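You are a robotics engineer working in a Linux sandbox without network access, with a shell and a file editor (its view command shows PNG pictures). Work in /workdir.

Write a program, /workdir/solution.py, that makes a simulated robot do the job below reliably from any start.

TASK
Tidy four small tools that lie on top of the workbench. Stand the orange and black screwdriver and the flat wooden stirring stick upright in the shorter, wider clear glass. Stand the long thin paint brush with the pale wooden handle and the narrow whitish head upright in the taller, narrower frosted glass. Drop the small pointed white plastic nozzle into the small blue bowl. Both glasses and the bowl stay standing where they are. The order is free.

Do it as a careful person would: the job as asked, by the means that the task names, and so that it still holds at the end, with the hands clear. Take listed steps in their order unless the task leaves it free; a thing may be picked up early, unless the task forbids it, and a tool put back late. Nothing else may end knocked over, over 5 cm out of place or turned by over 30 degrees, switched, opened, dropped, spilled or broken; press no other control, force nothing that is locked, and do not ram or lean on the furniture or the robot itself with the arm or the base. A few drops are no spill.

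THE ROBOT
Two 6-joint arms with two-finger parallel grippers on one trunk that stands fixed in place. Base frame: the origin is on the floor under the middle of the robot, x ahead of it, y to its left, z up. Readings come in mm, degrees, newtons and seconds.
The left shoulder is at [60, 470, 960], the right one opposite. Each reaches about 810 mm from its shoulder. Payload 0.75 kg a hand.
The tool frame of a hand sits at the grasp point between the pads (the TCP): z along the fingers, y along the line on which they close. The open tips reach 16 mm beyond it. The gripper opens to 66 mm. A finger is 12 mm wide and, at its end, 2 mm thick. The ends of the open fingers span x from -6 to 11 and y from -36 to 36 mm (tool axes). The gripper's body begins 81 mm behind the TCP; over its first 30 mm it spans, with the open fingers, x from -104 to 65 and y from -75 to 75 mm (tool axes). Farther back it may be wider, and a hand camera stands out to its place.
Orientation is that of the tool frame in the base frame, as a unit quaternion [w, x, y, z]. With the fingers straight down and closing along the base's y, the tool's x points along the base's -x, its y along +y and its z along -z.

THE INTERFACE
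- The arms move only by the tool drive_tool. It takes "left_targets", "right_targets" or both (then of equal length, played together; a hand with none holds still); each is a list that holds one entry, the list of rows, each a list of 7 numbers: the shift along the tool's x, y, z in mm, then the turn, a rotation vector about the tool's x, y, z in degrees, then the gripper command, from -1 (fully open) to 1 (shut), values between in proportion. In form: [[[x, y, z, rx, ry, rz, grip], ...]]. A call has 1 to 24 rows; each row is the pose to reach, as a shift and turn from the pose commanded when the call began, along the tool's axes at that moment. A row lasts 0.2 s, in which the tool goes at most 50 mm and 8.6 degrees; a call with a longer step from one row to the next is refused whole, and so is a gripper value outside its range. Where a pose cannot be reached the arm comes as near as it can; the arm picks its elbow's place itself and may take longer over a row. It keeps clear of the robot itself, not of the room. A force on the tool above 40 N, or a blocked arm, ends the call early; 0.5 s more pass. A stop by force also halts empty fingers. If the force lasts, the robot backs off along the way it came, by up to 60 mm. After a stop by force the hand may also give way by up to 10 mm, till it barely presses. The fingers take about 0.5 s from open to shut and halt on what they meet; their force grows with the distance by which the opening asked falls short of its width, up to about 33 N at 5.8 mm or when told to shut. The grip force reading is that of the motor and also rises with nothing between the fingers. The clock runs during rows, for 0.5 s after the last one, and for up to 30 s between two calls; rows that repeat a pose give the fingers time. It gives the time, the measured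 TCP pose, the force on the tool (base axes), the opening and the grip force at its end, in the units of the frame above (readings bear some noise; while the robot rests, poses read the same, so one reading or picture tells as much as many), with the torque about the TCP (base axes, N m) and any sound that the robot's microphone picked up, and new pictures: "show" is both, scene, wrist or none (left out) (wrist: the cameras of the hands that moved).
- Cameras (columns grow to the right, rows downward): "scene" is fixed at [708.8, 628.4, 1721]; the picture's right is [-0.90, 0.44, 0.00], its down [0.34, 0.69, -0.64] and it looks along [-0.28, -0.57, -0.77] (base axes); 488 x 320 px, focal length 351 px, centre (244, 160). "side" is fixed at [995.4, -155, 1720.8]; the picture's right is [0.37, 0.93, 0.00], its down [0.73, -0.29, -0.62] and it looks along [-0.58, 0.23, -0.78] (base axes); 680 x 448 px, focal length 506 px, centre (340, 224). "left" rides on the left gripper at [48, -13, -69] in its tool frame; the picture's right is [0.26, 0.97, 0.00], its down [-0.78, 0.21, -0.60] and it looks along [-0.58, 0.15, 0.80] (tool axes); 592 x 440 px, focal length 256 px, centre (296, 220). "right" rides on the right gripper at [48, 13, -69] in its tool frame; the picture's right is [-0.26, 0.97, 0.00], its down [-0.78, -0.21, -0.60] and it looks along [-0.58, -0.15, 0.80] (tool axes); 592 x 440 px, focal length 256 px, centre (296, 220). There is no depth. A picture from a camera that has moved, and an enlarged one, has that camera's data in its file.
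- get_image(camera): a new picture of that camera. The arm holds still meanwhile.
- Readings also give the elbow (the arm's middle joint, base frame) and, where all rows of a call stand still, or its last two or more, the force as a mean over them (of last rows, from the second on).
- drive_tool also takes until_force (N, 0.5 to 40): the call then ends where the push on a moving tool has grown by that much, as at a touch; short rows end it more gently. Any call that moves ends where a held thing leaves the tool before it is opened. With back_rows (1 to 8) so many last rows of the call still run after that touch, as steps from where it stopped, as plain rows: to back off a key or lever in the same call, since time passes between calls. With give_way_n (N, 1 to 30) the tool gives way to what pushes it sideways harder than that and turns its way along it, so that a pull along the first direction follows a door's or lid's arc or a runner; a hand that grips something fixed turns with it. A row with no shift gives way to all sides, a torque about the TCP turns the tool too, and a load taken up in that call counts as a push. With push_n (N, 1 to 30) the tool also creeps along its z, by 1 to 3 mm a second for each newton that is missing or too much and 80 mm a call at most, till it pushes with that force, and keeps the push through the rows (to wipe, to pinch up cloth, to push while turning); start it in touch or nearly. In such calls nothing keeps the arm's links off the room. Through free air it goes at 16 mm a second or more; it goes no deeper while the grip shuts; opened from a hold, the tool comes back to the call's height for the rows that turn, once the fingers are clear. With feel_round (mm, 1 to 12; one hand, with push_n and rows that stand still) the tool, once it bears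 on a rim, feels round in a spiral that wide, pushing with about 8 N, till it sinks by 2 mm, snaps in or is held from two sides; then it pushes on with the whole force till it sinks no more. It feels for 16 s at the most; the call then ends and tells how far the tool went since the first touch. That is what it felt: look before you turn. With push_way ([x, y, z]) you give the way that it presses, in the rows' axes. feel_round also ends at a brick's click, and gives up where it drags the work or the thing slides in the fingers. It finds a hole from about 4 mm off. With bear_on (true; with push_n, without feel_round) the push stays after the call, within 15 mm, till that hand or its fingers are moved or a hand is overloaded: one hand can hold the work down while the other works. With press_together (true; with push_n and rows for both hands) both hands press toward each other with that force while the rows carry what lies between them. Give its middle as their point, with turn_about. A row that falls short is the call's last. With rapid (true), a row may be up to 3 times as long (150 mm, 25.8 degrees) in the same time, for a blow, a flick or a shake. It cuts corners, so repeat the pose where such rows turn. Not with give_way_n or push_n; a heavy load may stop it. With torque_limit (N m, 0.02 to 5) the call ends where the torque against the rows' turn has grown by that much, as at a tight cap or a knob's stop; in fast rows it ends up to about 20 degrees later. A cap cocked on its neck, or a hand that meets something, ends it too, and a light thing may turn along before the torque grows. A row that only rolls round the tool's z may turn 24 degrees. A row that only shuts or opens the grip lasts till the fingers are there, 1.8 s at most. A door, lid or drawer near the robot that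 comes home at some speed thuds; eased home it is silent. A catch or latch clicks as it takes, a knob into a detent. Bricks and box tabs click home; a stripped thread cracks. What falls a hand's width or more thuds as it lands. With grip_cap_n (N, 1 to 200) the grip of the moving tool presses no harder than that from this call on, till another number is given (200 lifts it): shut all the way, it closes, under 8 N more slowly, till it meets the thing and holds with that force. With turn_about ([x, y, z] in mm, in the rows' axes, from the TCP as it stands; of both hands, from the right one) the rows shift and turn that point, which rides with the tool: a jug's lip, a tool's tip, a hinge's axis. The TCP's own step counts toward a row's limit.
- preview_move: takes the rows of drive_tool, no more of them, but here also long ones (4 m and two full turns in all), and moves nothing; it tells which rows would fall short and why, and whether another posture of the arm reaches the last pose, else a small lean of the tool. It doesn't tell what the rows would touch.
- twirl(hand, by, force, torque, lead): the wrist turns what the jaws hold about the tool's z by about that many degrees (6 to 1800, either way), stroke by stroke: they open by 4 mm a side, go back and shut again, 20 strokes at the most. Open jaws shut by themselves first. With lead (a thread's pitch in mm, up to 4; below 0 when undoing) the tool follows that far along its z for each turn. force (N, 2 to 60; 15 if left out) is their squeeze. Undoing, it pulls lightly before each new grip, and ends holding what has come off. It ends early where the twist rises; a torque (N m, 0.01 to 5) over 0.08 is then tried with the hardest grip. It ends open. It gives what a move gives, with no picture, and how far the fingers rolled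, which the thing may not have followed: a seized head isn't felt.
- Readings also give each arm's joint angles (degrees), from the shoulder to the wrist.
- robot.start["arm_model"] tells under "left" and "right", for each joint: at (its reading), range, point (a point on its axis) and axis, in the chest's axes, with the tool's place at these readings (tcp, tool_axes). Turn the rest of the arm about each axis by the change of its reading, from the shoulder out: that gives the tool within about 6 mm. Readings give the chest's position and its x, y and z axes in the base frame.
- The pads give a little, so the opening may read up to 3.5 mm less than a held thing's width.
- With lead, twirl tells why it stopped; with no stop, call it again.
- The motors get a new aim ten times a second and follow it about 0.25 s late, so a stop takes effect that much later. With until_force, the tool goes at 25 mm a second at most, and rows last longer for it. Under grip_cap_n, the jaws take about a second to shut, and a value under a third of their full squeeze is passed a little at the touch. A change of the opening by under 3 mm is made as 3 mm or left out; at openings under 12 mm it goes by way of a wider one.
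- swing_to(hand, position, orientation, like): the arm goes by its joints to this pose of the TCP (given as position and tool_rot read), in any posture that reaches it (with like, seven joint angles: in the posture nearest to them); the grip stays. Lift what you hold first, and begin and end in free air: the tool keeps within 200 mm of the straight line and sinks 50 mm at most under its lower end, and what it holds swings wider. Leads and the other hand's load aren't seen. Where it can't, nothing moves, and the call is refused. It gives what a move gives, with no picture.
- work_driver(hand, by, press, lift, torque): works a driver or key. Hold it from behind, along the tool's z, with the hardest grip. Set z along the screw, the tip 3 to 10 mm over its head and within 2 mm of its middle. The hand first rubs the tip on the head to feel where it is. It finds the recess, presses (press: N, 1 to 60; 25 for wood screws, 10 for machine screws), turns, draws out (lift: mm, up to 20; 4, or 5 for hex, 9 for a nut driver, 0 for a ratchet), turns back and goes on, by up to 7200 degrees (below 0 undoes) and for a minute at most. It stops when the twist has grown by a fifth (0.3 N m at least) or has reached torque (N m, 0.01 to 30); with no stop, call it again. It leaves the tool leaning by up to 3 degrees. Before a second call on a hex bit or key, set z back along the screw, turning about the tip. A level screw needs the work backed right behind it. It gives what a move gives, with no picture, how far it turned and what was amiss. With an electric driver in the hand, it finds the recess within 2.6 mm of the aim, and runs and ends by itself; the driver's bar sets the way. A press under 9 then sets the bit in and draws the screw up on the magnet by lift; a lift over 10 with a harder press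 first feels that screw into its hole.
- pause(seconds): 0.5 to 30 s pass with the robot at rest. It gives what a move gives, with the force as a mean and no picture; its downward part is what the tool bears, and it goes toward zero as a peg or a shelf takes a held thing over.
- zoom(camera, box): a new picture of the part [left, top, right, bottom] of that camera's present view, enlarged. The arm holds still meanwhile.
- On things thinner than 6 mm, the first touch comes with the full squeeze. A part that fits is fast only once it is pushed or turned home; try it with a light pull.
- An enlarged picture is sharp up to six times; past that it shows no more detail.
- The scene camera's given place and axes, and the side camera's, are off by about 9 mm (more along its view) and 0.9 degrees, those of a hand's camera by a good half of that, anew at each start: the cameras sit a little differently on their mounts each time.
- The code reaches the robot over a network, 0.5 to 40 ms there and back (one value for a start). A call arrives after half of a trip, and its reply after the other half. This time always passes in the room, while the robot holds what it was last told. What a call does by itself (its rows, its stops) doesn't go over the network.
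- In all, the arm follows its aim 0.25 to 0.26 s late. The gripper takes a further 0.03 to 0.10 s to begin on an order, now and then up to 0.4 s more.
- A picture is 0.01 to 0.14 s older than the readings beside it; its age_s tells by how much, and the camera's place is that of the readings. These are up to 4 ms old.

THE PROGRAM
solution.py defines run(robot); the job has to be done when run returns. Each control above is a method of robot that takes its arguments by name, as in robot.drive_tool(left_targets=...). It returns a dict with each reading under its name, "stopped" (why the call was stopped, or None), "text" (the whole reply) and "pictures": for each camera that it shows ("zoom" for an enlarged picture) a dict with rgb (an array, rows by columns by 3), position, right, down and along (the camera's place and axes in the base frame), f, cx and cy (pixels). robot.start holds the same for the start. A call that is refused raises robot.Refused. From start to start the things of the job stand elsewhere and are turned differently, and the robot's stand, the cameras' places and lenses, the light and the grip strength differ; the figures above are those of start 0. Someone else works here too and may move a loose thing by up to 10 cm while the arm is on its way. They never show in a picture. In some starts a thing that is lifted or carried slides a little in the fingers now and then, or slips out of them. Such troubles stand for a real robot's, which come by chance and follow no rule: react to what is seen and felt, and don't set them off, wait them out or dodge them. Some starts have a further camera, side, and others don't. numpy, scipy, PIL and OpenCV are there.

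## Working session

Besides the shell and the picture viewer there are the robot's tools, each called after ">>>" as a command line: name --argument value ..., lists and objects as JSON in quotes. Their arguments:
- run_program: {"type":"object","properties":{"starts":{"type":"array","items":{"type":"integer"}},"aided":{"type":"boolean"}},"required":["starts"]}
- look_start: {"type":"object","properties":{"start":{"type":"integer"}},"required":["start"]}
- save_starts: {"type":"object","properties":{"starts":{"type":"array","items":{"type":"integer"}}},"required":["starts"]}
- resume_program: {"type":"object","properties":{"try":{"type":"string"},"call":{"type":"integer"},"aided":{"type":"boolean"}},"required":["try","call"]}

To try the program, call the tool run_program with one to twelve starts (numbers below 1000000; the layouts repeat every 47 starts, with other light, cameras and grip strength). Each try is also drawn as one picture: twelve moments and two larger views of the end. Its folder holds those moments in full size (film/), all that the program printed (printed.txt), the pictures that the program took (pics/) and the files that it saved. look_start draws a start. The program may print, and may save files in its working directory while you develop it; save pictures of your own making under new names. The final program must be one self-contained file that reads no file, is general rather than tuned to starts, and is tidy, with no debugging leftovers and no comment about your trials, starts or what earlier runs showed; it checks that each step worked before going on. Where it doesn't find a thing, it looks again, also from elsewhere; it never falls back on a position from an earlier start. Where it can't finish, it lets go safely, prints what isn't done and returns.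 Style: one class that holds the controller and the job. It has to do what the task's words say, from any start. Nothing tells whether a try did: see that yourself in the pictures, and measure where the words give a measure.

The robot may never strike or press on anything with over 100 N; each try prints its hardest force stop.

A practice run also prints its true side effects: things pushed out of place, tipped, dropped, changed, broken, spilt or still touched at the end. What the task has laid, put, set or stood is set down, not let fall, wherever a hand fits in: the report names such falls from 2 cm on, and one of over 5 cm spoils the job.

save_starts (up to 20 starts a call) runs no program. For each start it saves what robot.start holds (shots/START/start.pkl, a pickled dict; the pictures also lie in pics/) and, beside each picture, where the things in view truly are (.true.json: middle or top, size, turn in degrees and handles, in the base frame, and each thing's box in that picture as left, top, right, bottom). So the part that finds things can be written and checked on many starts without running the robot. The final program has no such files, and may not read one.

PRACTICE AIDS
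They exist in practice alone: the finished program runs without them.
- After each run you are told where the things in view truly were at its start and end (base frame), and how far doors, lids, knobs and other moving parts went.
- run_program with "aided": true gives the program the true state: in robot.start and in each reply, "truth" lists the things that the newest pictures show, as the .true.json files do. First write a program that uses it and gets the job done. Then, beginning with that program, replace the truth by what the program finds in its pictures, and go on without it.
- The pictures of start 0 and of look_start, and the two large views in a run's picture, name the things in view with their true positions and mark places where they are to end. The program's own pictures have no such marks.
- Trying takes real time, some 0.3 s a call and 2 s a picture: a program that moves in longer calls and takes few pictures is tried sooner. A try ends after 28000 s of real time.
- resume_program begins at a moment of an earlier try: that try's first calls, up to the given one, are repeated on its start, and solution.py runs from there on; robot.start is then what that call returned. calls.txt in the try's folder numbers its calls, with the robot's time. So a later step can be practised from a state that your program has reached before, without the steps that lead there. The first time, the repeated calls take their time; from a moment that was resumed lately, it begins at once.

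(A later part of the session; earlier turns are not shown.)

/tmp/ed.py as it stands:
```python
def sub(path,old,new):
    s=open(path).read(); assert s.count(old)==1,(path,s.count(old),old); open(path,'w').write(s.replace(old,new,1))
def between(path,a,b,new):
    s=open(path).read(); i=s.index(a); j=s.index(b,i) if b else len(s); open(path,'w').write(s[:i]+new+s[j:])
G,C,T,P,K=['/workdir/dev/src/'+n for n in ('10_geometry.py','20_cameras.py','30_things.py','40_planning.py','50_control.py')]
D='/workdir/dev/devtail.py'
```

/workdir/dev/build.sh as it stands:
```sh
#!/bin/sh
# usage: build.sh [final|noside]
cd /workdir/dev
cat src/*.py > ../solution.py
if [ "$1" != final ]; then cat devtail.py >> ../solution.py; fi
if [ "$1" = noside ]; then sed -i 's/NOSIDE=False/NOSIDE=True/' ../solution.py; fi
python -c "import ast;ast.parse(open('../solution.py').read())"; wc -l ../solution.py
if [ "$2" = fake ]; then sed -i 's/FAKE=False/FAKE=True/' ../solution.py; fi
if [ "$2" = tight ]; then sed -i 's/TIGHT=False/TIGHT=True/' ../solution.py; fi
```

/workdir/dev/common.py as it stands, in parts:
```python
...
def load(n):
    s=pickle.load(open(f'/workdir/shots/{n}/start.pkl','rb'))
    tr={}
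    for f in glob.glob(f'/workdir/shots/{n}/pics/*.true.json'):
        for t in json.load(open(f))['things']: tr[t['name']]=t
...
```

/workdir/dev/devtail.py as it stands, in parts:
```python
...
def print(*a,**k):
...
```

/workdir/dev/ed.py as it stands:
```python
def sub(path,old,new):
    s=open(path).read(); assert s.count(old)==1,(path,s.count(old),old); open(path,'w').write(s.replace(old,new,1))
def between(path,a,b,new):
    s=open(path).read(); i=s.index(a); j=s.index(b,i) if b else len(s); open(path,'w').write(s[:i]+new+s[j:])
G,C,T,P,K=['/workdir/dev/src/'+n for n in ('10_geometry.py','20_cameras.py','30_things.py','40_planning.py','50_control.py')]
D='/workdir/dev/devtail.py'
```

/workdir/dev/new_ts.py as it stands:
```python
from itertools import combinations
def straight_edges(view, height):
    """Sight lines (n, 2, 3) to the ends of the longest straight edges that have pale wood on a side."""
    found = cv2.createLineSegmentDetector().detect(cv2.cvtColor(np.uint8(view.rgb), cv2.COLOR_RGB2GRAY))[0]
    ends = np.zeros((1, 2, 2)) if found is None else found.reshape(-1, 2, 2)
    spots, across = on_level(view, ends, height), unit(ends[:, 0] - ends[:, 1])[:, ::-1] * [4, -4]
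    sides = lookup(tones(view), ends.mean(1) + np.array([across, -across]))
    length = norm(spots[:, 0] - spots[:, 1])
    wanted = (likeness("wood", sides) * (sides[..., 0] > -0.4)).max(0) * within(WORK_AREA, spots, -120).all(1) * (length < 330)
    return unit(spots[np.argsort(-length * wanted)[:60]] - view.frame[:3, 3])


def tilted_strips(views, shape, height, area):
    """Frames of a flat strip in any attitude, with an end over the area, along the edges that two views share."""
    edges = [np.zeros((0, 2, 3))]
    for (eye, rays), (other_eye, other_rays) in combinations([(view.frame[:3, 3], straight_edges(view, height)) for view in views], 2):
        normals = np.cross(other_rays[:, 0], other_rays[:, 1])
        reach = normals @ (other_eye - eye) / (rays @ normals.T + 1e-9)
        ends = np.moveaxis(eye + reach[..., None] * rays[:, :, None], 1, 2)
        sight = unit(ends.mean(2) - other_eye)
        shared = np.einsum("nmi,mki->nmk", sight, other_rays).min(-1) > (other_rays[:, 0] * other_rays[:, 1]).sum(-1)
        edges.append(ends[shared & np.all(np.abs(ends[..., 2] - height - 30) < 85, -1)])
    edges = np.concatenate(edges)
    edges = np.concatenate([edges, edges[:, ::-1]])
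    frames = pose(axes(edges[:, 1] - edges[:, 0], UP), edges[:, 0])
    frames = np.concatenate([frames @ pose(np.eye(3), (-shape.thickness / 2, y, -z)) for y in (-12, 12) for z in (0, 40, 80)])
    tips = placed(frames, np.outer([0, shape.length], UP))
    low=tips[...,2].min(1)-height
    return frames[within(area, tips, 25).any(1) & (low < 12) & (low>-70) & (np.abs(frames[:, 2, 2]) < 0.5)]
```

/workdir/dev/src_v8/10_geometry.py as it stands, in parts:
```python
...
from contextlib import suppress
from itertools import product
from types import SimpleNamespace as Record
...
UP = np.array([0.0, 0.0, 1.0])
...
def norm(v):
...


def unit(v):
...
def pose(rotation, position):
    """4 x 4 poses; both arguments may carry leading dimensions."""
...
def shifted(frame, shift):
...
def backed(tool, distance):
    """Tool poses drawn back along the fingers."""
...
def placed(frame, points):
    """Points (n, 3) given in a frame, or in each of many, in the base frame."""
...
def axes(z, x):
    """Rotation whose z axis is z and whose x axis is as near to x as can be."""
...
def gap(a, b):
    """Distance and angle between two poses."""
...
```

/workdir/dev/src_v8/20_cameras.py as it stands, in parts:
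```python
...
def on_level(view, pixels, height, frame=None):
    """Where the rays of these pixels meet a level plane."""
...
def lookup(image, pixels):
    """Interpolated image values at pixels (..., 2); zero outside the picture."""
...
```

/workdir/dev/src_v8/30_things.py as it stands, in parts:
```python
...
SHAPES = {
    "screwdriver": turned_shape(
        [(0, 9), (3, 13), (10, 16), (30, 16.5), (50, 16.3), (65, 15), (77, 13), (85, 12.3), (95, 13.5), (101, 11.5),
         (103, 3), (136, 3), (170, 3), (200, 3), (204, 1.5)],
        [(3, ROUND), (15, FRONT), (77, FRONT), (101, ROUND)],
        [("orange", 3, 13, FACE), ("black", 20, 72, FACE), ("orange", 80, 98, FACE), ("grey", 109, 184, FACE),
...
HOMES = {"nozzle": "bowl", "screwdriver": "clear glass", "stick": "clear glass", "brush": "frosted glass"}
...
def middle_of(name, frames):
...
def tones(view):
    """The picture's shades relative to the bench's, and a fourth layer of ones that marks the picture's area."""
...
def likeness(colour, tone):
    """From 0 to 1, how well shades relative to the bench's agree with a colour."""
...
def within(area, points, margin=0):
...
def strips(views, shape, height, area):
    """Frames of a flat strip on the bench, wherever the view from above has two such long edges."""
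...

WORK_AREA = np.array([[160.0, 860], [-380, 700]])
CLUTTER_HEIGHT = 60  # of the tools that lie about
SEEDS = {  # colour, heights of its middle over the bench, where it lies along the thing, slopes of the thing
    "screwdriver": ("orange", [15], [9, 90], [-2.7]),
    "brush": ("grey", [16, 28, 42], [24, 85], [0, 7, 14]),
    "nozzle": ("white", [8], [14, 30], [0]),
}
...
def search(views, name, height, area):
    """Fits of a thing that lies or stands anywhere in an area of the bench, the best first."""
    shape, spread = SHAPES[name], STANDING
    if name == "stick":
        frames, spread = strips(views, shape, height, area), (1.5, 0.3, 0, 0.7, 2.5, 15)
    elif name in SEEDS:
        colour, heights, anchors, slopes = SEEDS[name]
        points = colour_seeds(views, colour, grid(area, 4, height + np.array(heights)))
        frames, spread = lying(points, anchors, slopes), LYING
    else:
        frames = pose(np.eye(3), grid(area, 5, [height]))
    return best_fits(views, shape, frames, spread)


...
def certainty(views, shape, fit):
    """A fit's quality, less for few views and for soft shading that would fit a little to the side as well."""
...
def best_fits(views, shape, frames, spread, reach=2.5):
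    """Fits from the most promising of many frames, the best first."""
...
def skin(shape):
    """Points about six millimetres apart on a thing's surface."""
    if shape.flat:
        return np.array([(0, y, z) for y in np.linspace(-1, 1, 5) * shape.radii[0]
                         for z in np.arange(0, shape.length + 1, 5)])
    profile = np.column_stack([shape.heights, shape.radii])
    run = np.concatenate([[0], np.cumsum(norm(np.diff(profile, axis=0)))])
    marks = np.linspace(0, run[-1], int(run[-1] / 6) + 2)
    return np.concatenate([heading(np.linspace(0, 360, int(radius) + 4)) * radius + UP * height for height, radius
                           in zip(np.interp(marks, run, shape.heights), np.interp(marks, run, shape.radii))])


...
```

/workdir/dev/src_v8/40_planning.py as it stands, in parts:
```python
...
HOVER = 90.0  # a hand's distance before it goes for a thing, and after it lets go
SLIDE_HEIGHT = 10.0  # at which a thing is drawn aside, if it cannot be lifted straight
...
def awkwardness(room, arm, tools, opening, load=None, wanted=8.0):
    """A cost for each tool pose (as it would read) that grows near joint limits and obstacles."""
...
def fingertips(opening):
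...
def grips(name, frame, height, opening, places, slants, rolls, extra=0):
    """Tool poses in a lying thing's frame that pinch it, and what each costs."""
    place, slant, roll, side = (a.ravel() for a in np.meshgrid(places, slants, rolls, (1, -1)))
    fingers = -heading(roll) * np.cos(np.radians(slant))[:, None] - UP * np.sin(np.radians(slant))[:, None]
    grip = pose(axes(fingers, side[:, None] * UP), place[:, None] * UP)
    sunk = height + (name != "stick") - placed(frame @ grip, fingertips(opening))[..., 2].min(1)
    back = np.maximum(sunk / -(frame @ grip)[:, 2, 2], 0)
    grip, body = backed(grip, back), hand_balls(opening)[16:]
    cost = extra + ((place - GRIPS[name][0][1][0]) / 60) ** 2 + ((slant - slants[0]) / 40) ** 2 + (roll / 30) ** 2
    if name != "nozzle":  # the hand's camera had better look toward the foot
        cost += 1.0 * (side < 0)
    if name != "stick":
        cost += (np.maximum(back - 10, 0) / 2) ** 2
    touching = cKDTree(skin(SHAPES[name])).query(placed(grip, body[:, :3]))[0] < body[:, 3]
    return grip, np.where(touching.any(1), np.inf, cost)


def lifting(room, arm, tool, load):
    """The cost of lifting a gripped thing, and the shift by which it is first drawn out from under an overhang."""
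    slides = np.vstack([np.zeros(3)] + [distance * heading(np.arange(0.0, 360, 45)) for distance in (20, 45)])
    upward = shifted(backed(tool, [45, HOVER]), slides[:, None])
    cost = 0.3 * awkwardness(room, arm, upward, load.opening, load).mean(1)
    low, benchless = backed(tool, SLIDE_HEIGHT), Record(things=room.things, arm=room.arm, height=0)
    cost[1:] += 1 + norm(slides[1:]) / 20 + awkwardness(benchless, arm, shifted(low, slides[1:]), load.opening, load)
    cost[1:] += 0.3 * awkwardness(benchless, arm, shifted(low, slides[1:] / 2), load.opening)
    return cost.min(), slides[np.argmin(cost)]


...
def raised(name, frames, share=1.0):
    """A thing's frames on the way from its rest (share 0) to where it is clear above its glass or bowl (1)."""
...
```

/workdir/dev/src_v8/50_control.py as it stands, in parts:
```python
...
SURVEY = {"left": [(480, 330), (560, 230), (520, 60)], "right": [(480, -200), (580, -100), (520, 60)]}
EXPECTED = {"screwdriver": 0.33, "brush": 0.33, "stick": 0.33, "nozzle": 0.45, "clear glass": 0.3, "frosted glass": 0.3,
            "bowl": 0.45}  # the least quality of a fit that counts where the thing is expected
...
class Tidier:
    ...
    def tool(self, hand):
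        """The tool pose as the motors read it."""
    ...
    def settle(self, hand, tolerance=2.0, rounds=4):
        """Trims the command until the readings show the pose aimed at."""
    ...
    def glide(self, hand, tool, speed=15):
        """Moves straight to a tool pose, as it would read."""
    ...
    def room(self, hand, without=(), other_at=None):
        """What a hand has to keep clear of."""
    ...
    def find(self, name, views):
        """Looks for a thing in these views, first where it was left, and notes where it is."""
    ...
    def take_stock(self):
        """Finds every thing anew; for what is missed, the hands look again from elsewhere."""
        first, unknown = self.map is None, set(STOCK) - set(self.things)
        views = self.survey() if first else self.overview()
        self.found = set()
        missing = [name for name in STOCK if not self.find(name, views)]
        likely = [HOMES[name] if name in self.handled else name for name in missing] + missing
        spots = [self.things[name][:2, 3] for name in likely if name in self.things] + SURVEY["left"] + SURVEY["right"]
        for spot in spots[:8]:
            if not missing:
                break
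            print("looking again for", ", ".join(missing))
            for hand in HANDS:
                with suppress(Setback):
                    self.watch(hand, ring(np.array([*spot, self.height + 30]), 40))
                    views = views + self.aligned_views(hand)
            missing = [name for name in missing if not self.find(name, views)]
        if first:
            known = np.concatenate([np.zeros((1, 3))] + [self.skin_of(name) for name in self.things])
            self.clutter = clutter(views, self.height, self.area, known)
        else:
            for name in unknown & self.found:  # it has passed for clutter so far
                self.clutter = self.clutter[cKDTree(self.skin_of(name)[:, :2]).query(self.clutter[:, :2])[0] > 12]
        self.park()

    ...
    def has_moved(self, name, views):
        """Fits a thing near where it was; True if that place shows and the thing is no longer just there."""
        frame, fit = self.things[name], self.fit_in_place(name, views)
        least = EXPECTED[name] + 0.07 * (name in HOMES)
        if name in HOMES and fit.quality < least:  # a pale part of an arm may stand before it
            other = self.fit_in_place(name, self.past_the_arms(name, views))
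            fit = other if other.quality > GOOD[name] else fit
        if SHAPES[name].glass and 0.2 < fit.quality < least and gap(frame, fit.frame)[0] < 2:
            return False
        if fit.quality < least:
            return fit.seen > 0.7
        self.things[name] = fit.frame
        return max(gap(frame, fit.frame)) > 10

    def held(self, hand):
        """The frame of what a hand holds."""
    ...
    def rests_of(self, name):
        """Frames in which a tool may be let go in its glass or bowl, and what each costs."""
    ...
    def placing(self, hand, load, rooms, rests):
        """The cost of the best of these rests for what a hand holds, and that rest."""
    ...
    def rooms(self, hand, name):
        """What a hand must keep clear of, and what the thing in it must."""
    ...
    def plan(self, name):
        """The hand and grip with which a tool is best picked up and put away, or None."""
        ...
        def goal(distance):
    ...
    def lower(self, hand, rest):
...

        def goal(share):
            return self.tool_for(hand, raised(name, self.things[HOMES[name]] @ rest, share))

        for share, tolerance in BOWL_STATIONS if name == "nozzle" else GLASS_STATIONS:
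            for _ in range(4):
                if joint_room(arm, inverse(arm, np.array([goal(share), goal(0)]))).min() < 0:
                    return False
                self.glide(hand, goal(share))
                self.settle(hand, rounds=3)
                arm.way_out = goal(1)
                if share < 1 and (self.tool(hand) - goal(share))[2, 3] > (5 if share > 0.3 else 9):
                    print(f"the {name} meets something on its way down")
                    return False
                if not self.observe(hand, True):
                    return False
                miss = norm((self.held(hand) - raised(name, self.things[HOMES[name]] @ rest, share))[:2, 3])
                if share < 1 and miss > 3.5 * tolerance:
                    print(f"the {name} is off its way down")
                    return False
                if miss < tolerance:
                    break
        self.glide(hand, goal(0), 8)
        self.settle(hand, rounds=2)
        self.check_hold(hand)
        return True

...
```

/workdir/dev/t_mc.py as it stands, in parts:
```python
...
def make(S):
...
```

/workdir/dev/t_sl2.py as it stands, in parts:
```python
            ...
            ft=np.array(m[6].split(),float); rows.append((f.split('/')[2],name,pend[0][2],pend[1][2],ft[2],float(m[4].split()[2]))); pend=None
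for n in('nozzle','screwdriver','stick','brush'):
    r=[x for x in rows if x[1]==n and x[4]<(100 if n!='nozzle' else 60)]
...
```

```bash
cd /workdir/dev; cat > e2.py <<'E'
from ed import *
sub(G,"from itertools import product","from itertools import combinations, product")
sub(T,'''WORK_AREA = np.array([[160.0, 860], [-380, 700]])
CLUTTER_HEIGHT''','''def straight_edges(view, height):
    """Sight lines (n, 2, 3) to the ends of the longest straight edges that have pale wood on one side."""
    found = cv2.createLineSegmentDetector().detect(cv2.cvtColor(np.uint8(view.rgb), cv2.COLOR_RGB2GRAY))[0]
    ends = np.zeros((1, 2, 2)) if found is None else found.reshape(-1, 2, 2)
    spots, across = on_level(view, ends, height), unit(ends[:, 0] - ends[:, 1])[:, ::-1] * [4, -4]
    sides = lookup(tones(view), ends.mean(1) + np.array([across, -across]))
    length = norm(spots[:, 0] - spots[:, 1])
    worth = length * (length < 330) * (likeness("wood", sides) * (sides[..., 0] > -0.4)).max(0)
    return unit(spots[np.argsort(-worth * within(WORK_AREA, spots, -120).all(1))[:60]] - view.frame[:3, 3])


def tilted_strips(views, shape, height, area):
    """Frames of a strip that may lean or overhang, with one end over the area, along edges that two views share."""
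    sights, edges = [(view.frame[:3, 3], straight_edges(view, height)) for view in views], [np.zeros((0, 2, 3))]
    for (eye, rays), (other_eye, other_rays) in combinations(sights, 2):
        normals = np.cross(other_rays[:, 0], other_rays[:, 1])
        reach = normals @ (other_eye - eye) / (rays @ normals.T + 1e-9)
        ends = np.moveaxis(eye + reach[..., None] * rays[:, :, None], 1, 2)
        nearness = np.einsum("nmi,mki->nmk", unit(ends.mean(2) - other_eye), other_rays)
        shared = nearness.min(-1) > (other_rays[:, 0] * other_rays[:, 1]).sum(-1)
        edges.append(ends[shared & np.all(np.abs(ends[..., 2] - height - 30) < 85, -1)])
    edges = np.concatenate(edges + [edge[:, ::-1] for edge in edges])
    corners = pose(axes(edges[:, 1] - edges[:, 0], UP), edges[:, 0])
    frames = np.concatenate([corners @ pose(np.eye(3), (-shape.thickness / 2, side * shape.radii[0], -beyond))
                             for side in (-1, 1) for beyond in (0, 40, 80)])
    tips = placed(frames, np.outer([0, shape.length], UP))
    lowest = tips[..., 2].min(1) - height
    return frames[within(area, tips, 25).any(1) & (-70 < lowest) & (lowest < 12) & (np.abs(frames[:, 2, 2]) < 0.5)]


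def search_strip(views, shape, height, area):
    """Fits of a strip flat on the bench and, unless one of them is good, of one in any attitude."""
    fits = best_fits(views, shape, strips(views, shape, height, area), (1.5, 0.3, 0, 0.7, 2.5, 15))
    if not fits or fits[0].quality < 0.58:
        frames = tilted_strips(views[:2] + views[2:][-4:], shape, height, area)
        tilted = best_fits(views, shape, frames, (1.5, 1.5, 8, 3, 3, 20))
        fits += [fit for fit in tilted if certainty(views, shape, fit) > 0.42]
    return sorted(fits, key=merit, reverse=True)


WORK_AREA = np.array([[160.0, 860], [-380, 700]])
CLUTTER_HEIGHT''')
sub(T,'''    if name == "stick":
        frames, spread = strips(views, shape, height, area), (1.5, 0.3, 0, 0.7, 2.5, 15)
    elif name in SEEDS:''','''    if shape.flat:
        return search_strip(views, shape, height, area)
    if name in SEEDS:''')
sub(P,'''    if name != "stick":
        cost += (np.maximum(back - 10, 0) / 2) ** 2
''','''    if name == "stick":  # the fingertips must get beyond its middle plane
        cost[placed(grip, fingertips(opening))[..., 0].min(1) > 0.5] = np.inf
    else:
        cost += (np.maximum(back - 10, 0) / 2) ** 2
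''')
sub(P,'''    upward = shifted(backed(tool, [45, HOVER]), slides[:, None])
    cost = 0.3 * awkwardness(room, arm, upward, load.opening, load).mean(1)
    low, benchless = backed(tool, SLIDE_HEIGHT), Record(things=room.things, arm=room.arm, height=0)
''','''    upward = shifted(backed(tool, [45, HOVER]), slides[:, None])
    low, benchless = backed(tool, SLIDE_HEIGHT), Record(things=room.things, arm=room.arm, height=0)
    cost = 0.3 * awkwardness(benchless, arm, upward, load.opening, load).mean(1)
''')
sub(K,'''        if SHAPES[name].glass and 0.2 < fit.quality < least and gap(frame, fit.frame)[0] < 2:
            return False
        if fit.quality < least:
            return fit.seen > 0.7
''','''        if fit.quality < least:
            faintly_there = not SHAPES[name].flat and fit.quality > 0.67 * least and gap(frame, fit.frame)[0] < 2
            return fit.seen > 0.7 and not faintly_there
''')
sub(K,'''                self.glide(hand, goal(share))
                self.settle(hand, rounds=3)
                arm.way_out = goal(1)
                if share < 1 and (self.tool(hand) - goal(share))[2, 3] > (5 if share > 0.3 else 9):
''','''                self.glide(hand, goal(share))
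                arm.way_out = goal(1)
                if share == 1 or (self.tool(hand) - goal(share))[2, 3] < 12:
                    self.settle(hand, rounds=3)
                if share < 1 and (self.tool(hand) - goal(share))[2, 3] > (5 if share > 0.3 else 9):
''')
sub(K,'''                miss = norm((self.held(hand) - raised(name, self.things[HOMES[name]] @ rest, share))[:2, 3])
                if share < 1 and miss > 3.5 * tolerance:
                    print(f"the {name} is off its way down")
                    return False
                if miss < tolerance:
''','''                miss = (self.held(hand) - raised(name, self.things[HOMES[name]] @ rest, share))[:3, 3]
                if share < 1 and (norm(miss[:2]) > 3.5 * tolerance or miss[2] > 14):
                    print(f"the {name} is off its way down")
                    return False
                if norm(miss[:2]) < tolerance:
''')
sub(K,'''        spots = [self.things[name][:2, 3] for name in likely if name in self.things] + SURVEY["left"] + SURVEY["right"]
        for spot in spots[:8]:''','''        spots = [self.things[name][:2, 3] for name in likely if name in self.things] + SEARCH_SPOTS
        for spot in spots[:8]:''')
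sub(K,'''EXPECTED = {''','''SEARCH_SPOTS = [(350, 50), (480, 330), (480, -200), (560, 230), (580, -100), (520, 60)]
EXPECTED = {''')
E
python e2.py; awk 'length>120{print FILENAME": "FNR}' src/*.py; sh build.sh side; cat > t_br.py <<'E'
import sys
from t_mc import *
d=pickle.load(open('../runs/025_start1414/k025_find.pkl','rb'))
T=make(dict(height=d['height'],area=d['area'],things=d['things'],done={'nozzle','screwdriver'})); T.handled={'stick','nozzle','screwdriver'}
print(T.find('stick',d['views']),middle_of('stick',T.things['stick']))
p=T.plan('stick'); print(p.hand,p.cost,p.grip,p.frame,p.frame@p.grip,p.slide,p.opening)
L=Record(name=p.name,frame=np.linalg.inv(p.grip),opening=p.opening); print(T.placing(p.hand,L,T.rooms(p.hand,p.name),T.rests_of(p.name))[0])
E
python t_br.py
```

```text
1868 ../solution.py
True [252.5   8.6 870.2]
right 1.885391553232777 [[  0.   0.  -1.  15.]
 [  0.   1.  -0.   0.]
 [  1.   0.  -0. 195.]
 [  0.   0.   0.   1.]] [[ -0.2  -0.1   1.  117.5]
 [ -0.   -1.   -0.1  25.1]
 [  1.   -0.    0.2 837.1]
 [  0.    0.    0.    1. ]] [[  1.   -0.1   0.2 302. ]
 [ -0.1  -1.    0.    1.9]
 [  0.2  -0.   -1.  897.8]
 [  0.    0.    0.    1. ]] [0. 0. 0.] 48
1.4101192075923803
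```

```bash
cd /workdir; ls; ls dev dev/src; wc -l dev/src/*.py; cat dev/build.sh; cat dev/mkresume.py; ls runs | tail -20
```

```text
dev
pics
runs
shots
solution.py
start0
dev:
a.png
b.png
build.sh
c.png
common.py
devtail.py
e1.py
e2.py
ed.py
kin0.py
log.sh
meas.pkl
mk1414.py
mk1414b.py
mk1414c.py
mk1414d.py
mkresume.py
new_ts.py
probe2.py
probe3.py
probe4.py
probe5.py
probebase.py
reg0.py
scene0.png
side0.png
side1.png
side2.png
src
src_v1
src_v2
src_v3
src_v4
src_v5
src_v6
src_v7
src_v8
states
sum.py
t_1414.py
t_bench.py
t_bench2.py
t_br.py
t_dbg.py
t_dbg2.py
t_dbg3.py
t_det.py
t_force.py
t_fuzz.py
t_glass.py
t_hold.py
t_hold2.py
t_hull.py
t_in.py
t_load.py
t_mc.py
t_mcn.py
t_mcshow.py
t_mcsum.py
t_meas.py
t_meas2.py
t_mount.py
t_mv.py
t_neg.py
t_neg2.py
t_neg3.py
t_occ.py
t_ov.py
t_ov2.py
t_plan.py
t_plan0.py
t_prof.py
t_reg.py
t_reg2.py
t_show.py
t_sl.py
t_sl2.py
t_st.py
t_stat.py
t_states.py
t_stats.py
t_stats2.py
t_stats3.py
t_stats4.py
t_stats5.py
t_stats6.py
t_stats7.py
t_tip.py
t_ts.py
t_ts2.py
t_watch.py
t_wood.py
views0.pkl

dev/src:
10_geometry.py
20_cameras.py
30_things.py
40_planning.py
50_control.py
  175 dev/src/10_geometry.py
  239 dev/src/20_cameras.py
  419 dev/src/30_things.py
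  191 dev/src/40_planning.py
  725 dev/src/50_control.py
 1749 total
#!/bin/sh
# usage: build.sh [final|noside]
cd /workdir/dev
cat src/*.py > ../solution.py
if [ "$1" != final ]; then cat devtail.py >> ../solution.py; fi
if [ "$1" = noside ]; then sed -i 's/NOSIDE=False/NOSIDE=True/' ../solution.py; fi
python -c "import ast;ast.parse(open('../solution.py').read())"; wc -l ../solution.py
if [ "$2" = fake ]; then sed -i 's/FAKE=False/FAKE=True/' ../solution.py; fi
if [ "$2" = tight ]; then sed -i 's/TIGHT=False/TIGHT=True/' ../solution.py; fi
"""append a resume shim to the dev build: mkresume.py FIND.pkl LAYOUT name,name(done)"""
import sys,pickle,numpy as np
from common import load
th=pickle.load(open(sys.argv[1],'rb'))['things']; st=load(int(sys.argv[2]))[0]; done=sys.argv[3].split(',')
open('/workdir/solution.py','a').write(f'''
def run(robot):
    spy=Spy.__new__(Spy); spy.r=robot; spy.Refused=robot.Refused
    spy.start={{"arm_model":{st['arm_model']!r},"chest position":{list(st['chest position'])!r},**robot.pause(seconds=0.5)}}
    spy.start['pictures']={{c:robot.get_image(camera=c)['pictures'][c] for c in ('scene','left','right')}}
    T=Tidier(spy); T.things={{k:np.array(v) for k,v in { {k:th[k].tolist() for k in done}!r}.items()}}; T.handled=set(T.things); T.delivered=set(T.things)
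    try: T.run()
    except BaseException: say(traceback.format_exc()); raise
''')
022_start956
023_start1175
023_start1182
023_start1192
024_start1182
025_start1411
025_start1414
025_start1417
025_start1420
025_start1423
025_start1427
025_start1431
025_start1436
025_start1440
025_start1444
026_start1414
027_start1414
028_start1414
029_start1414
030_start1414
```

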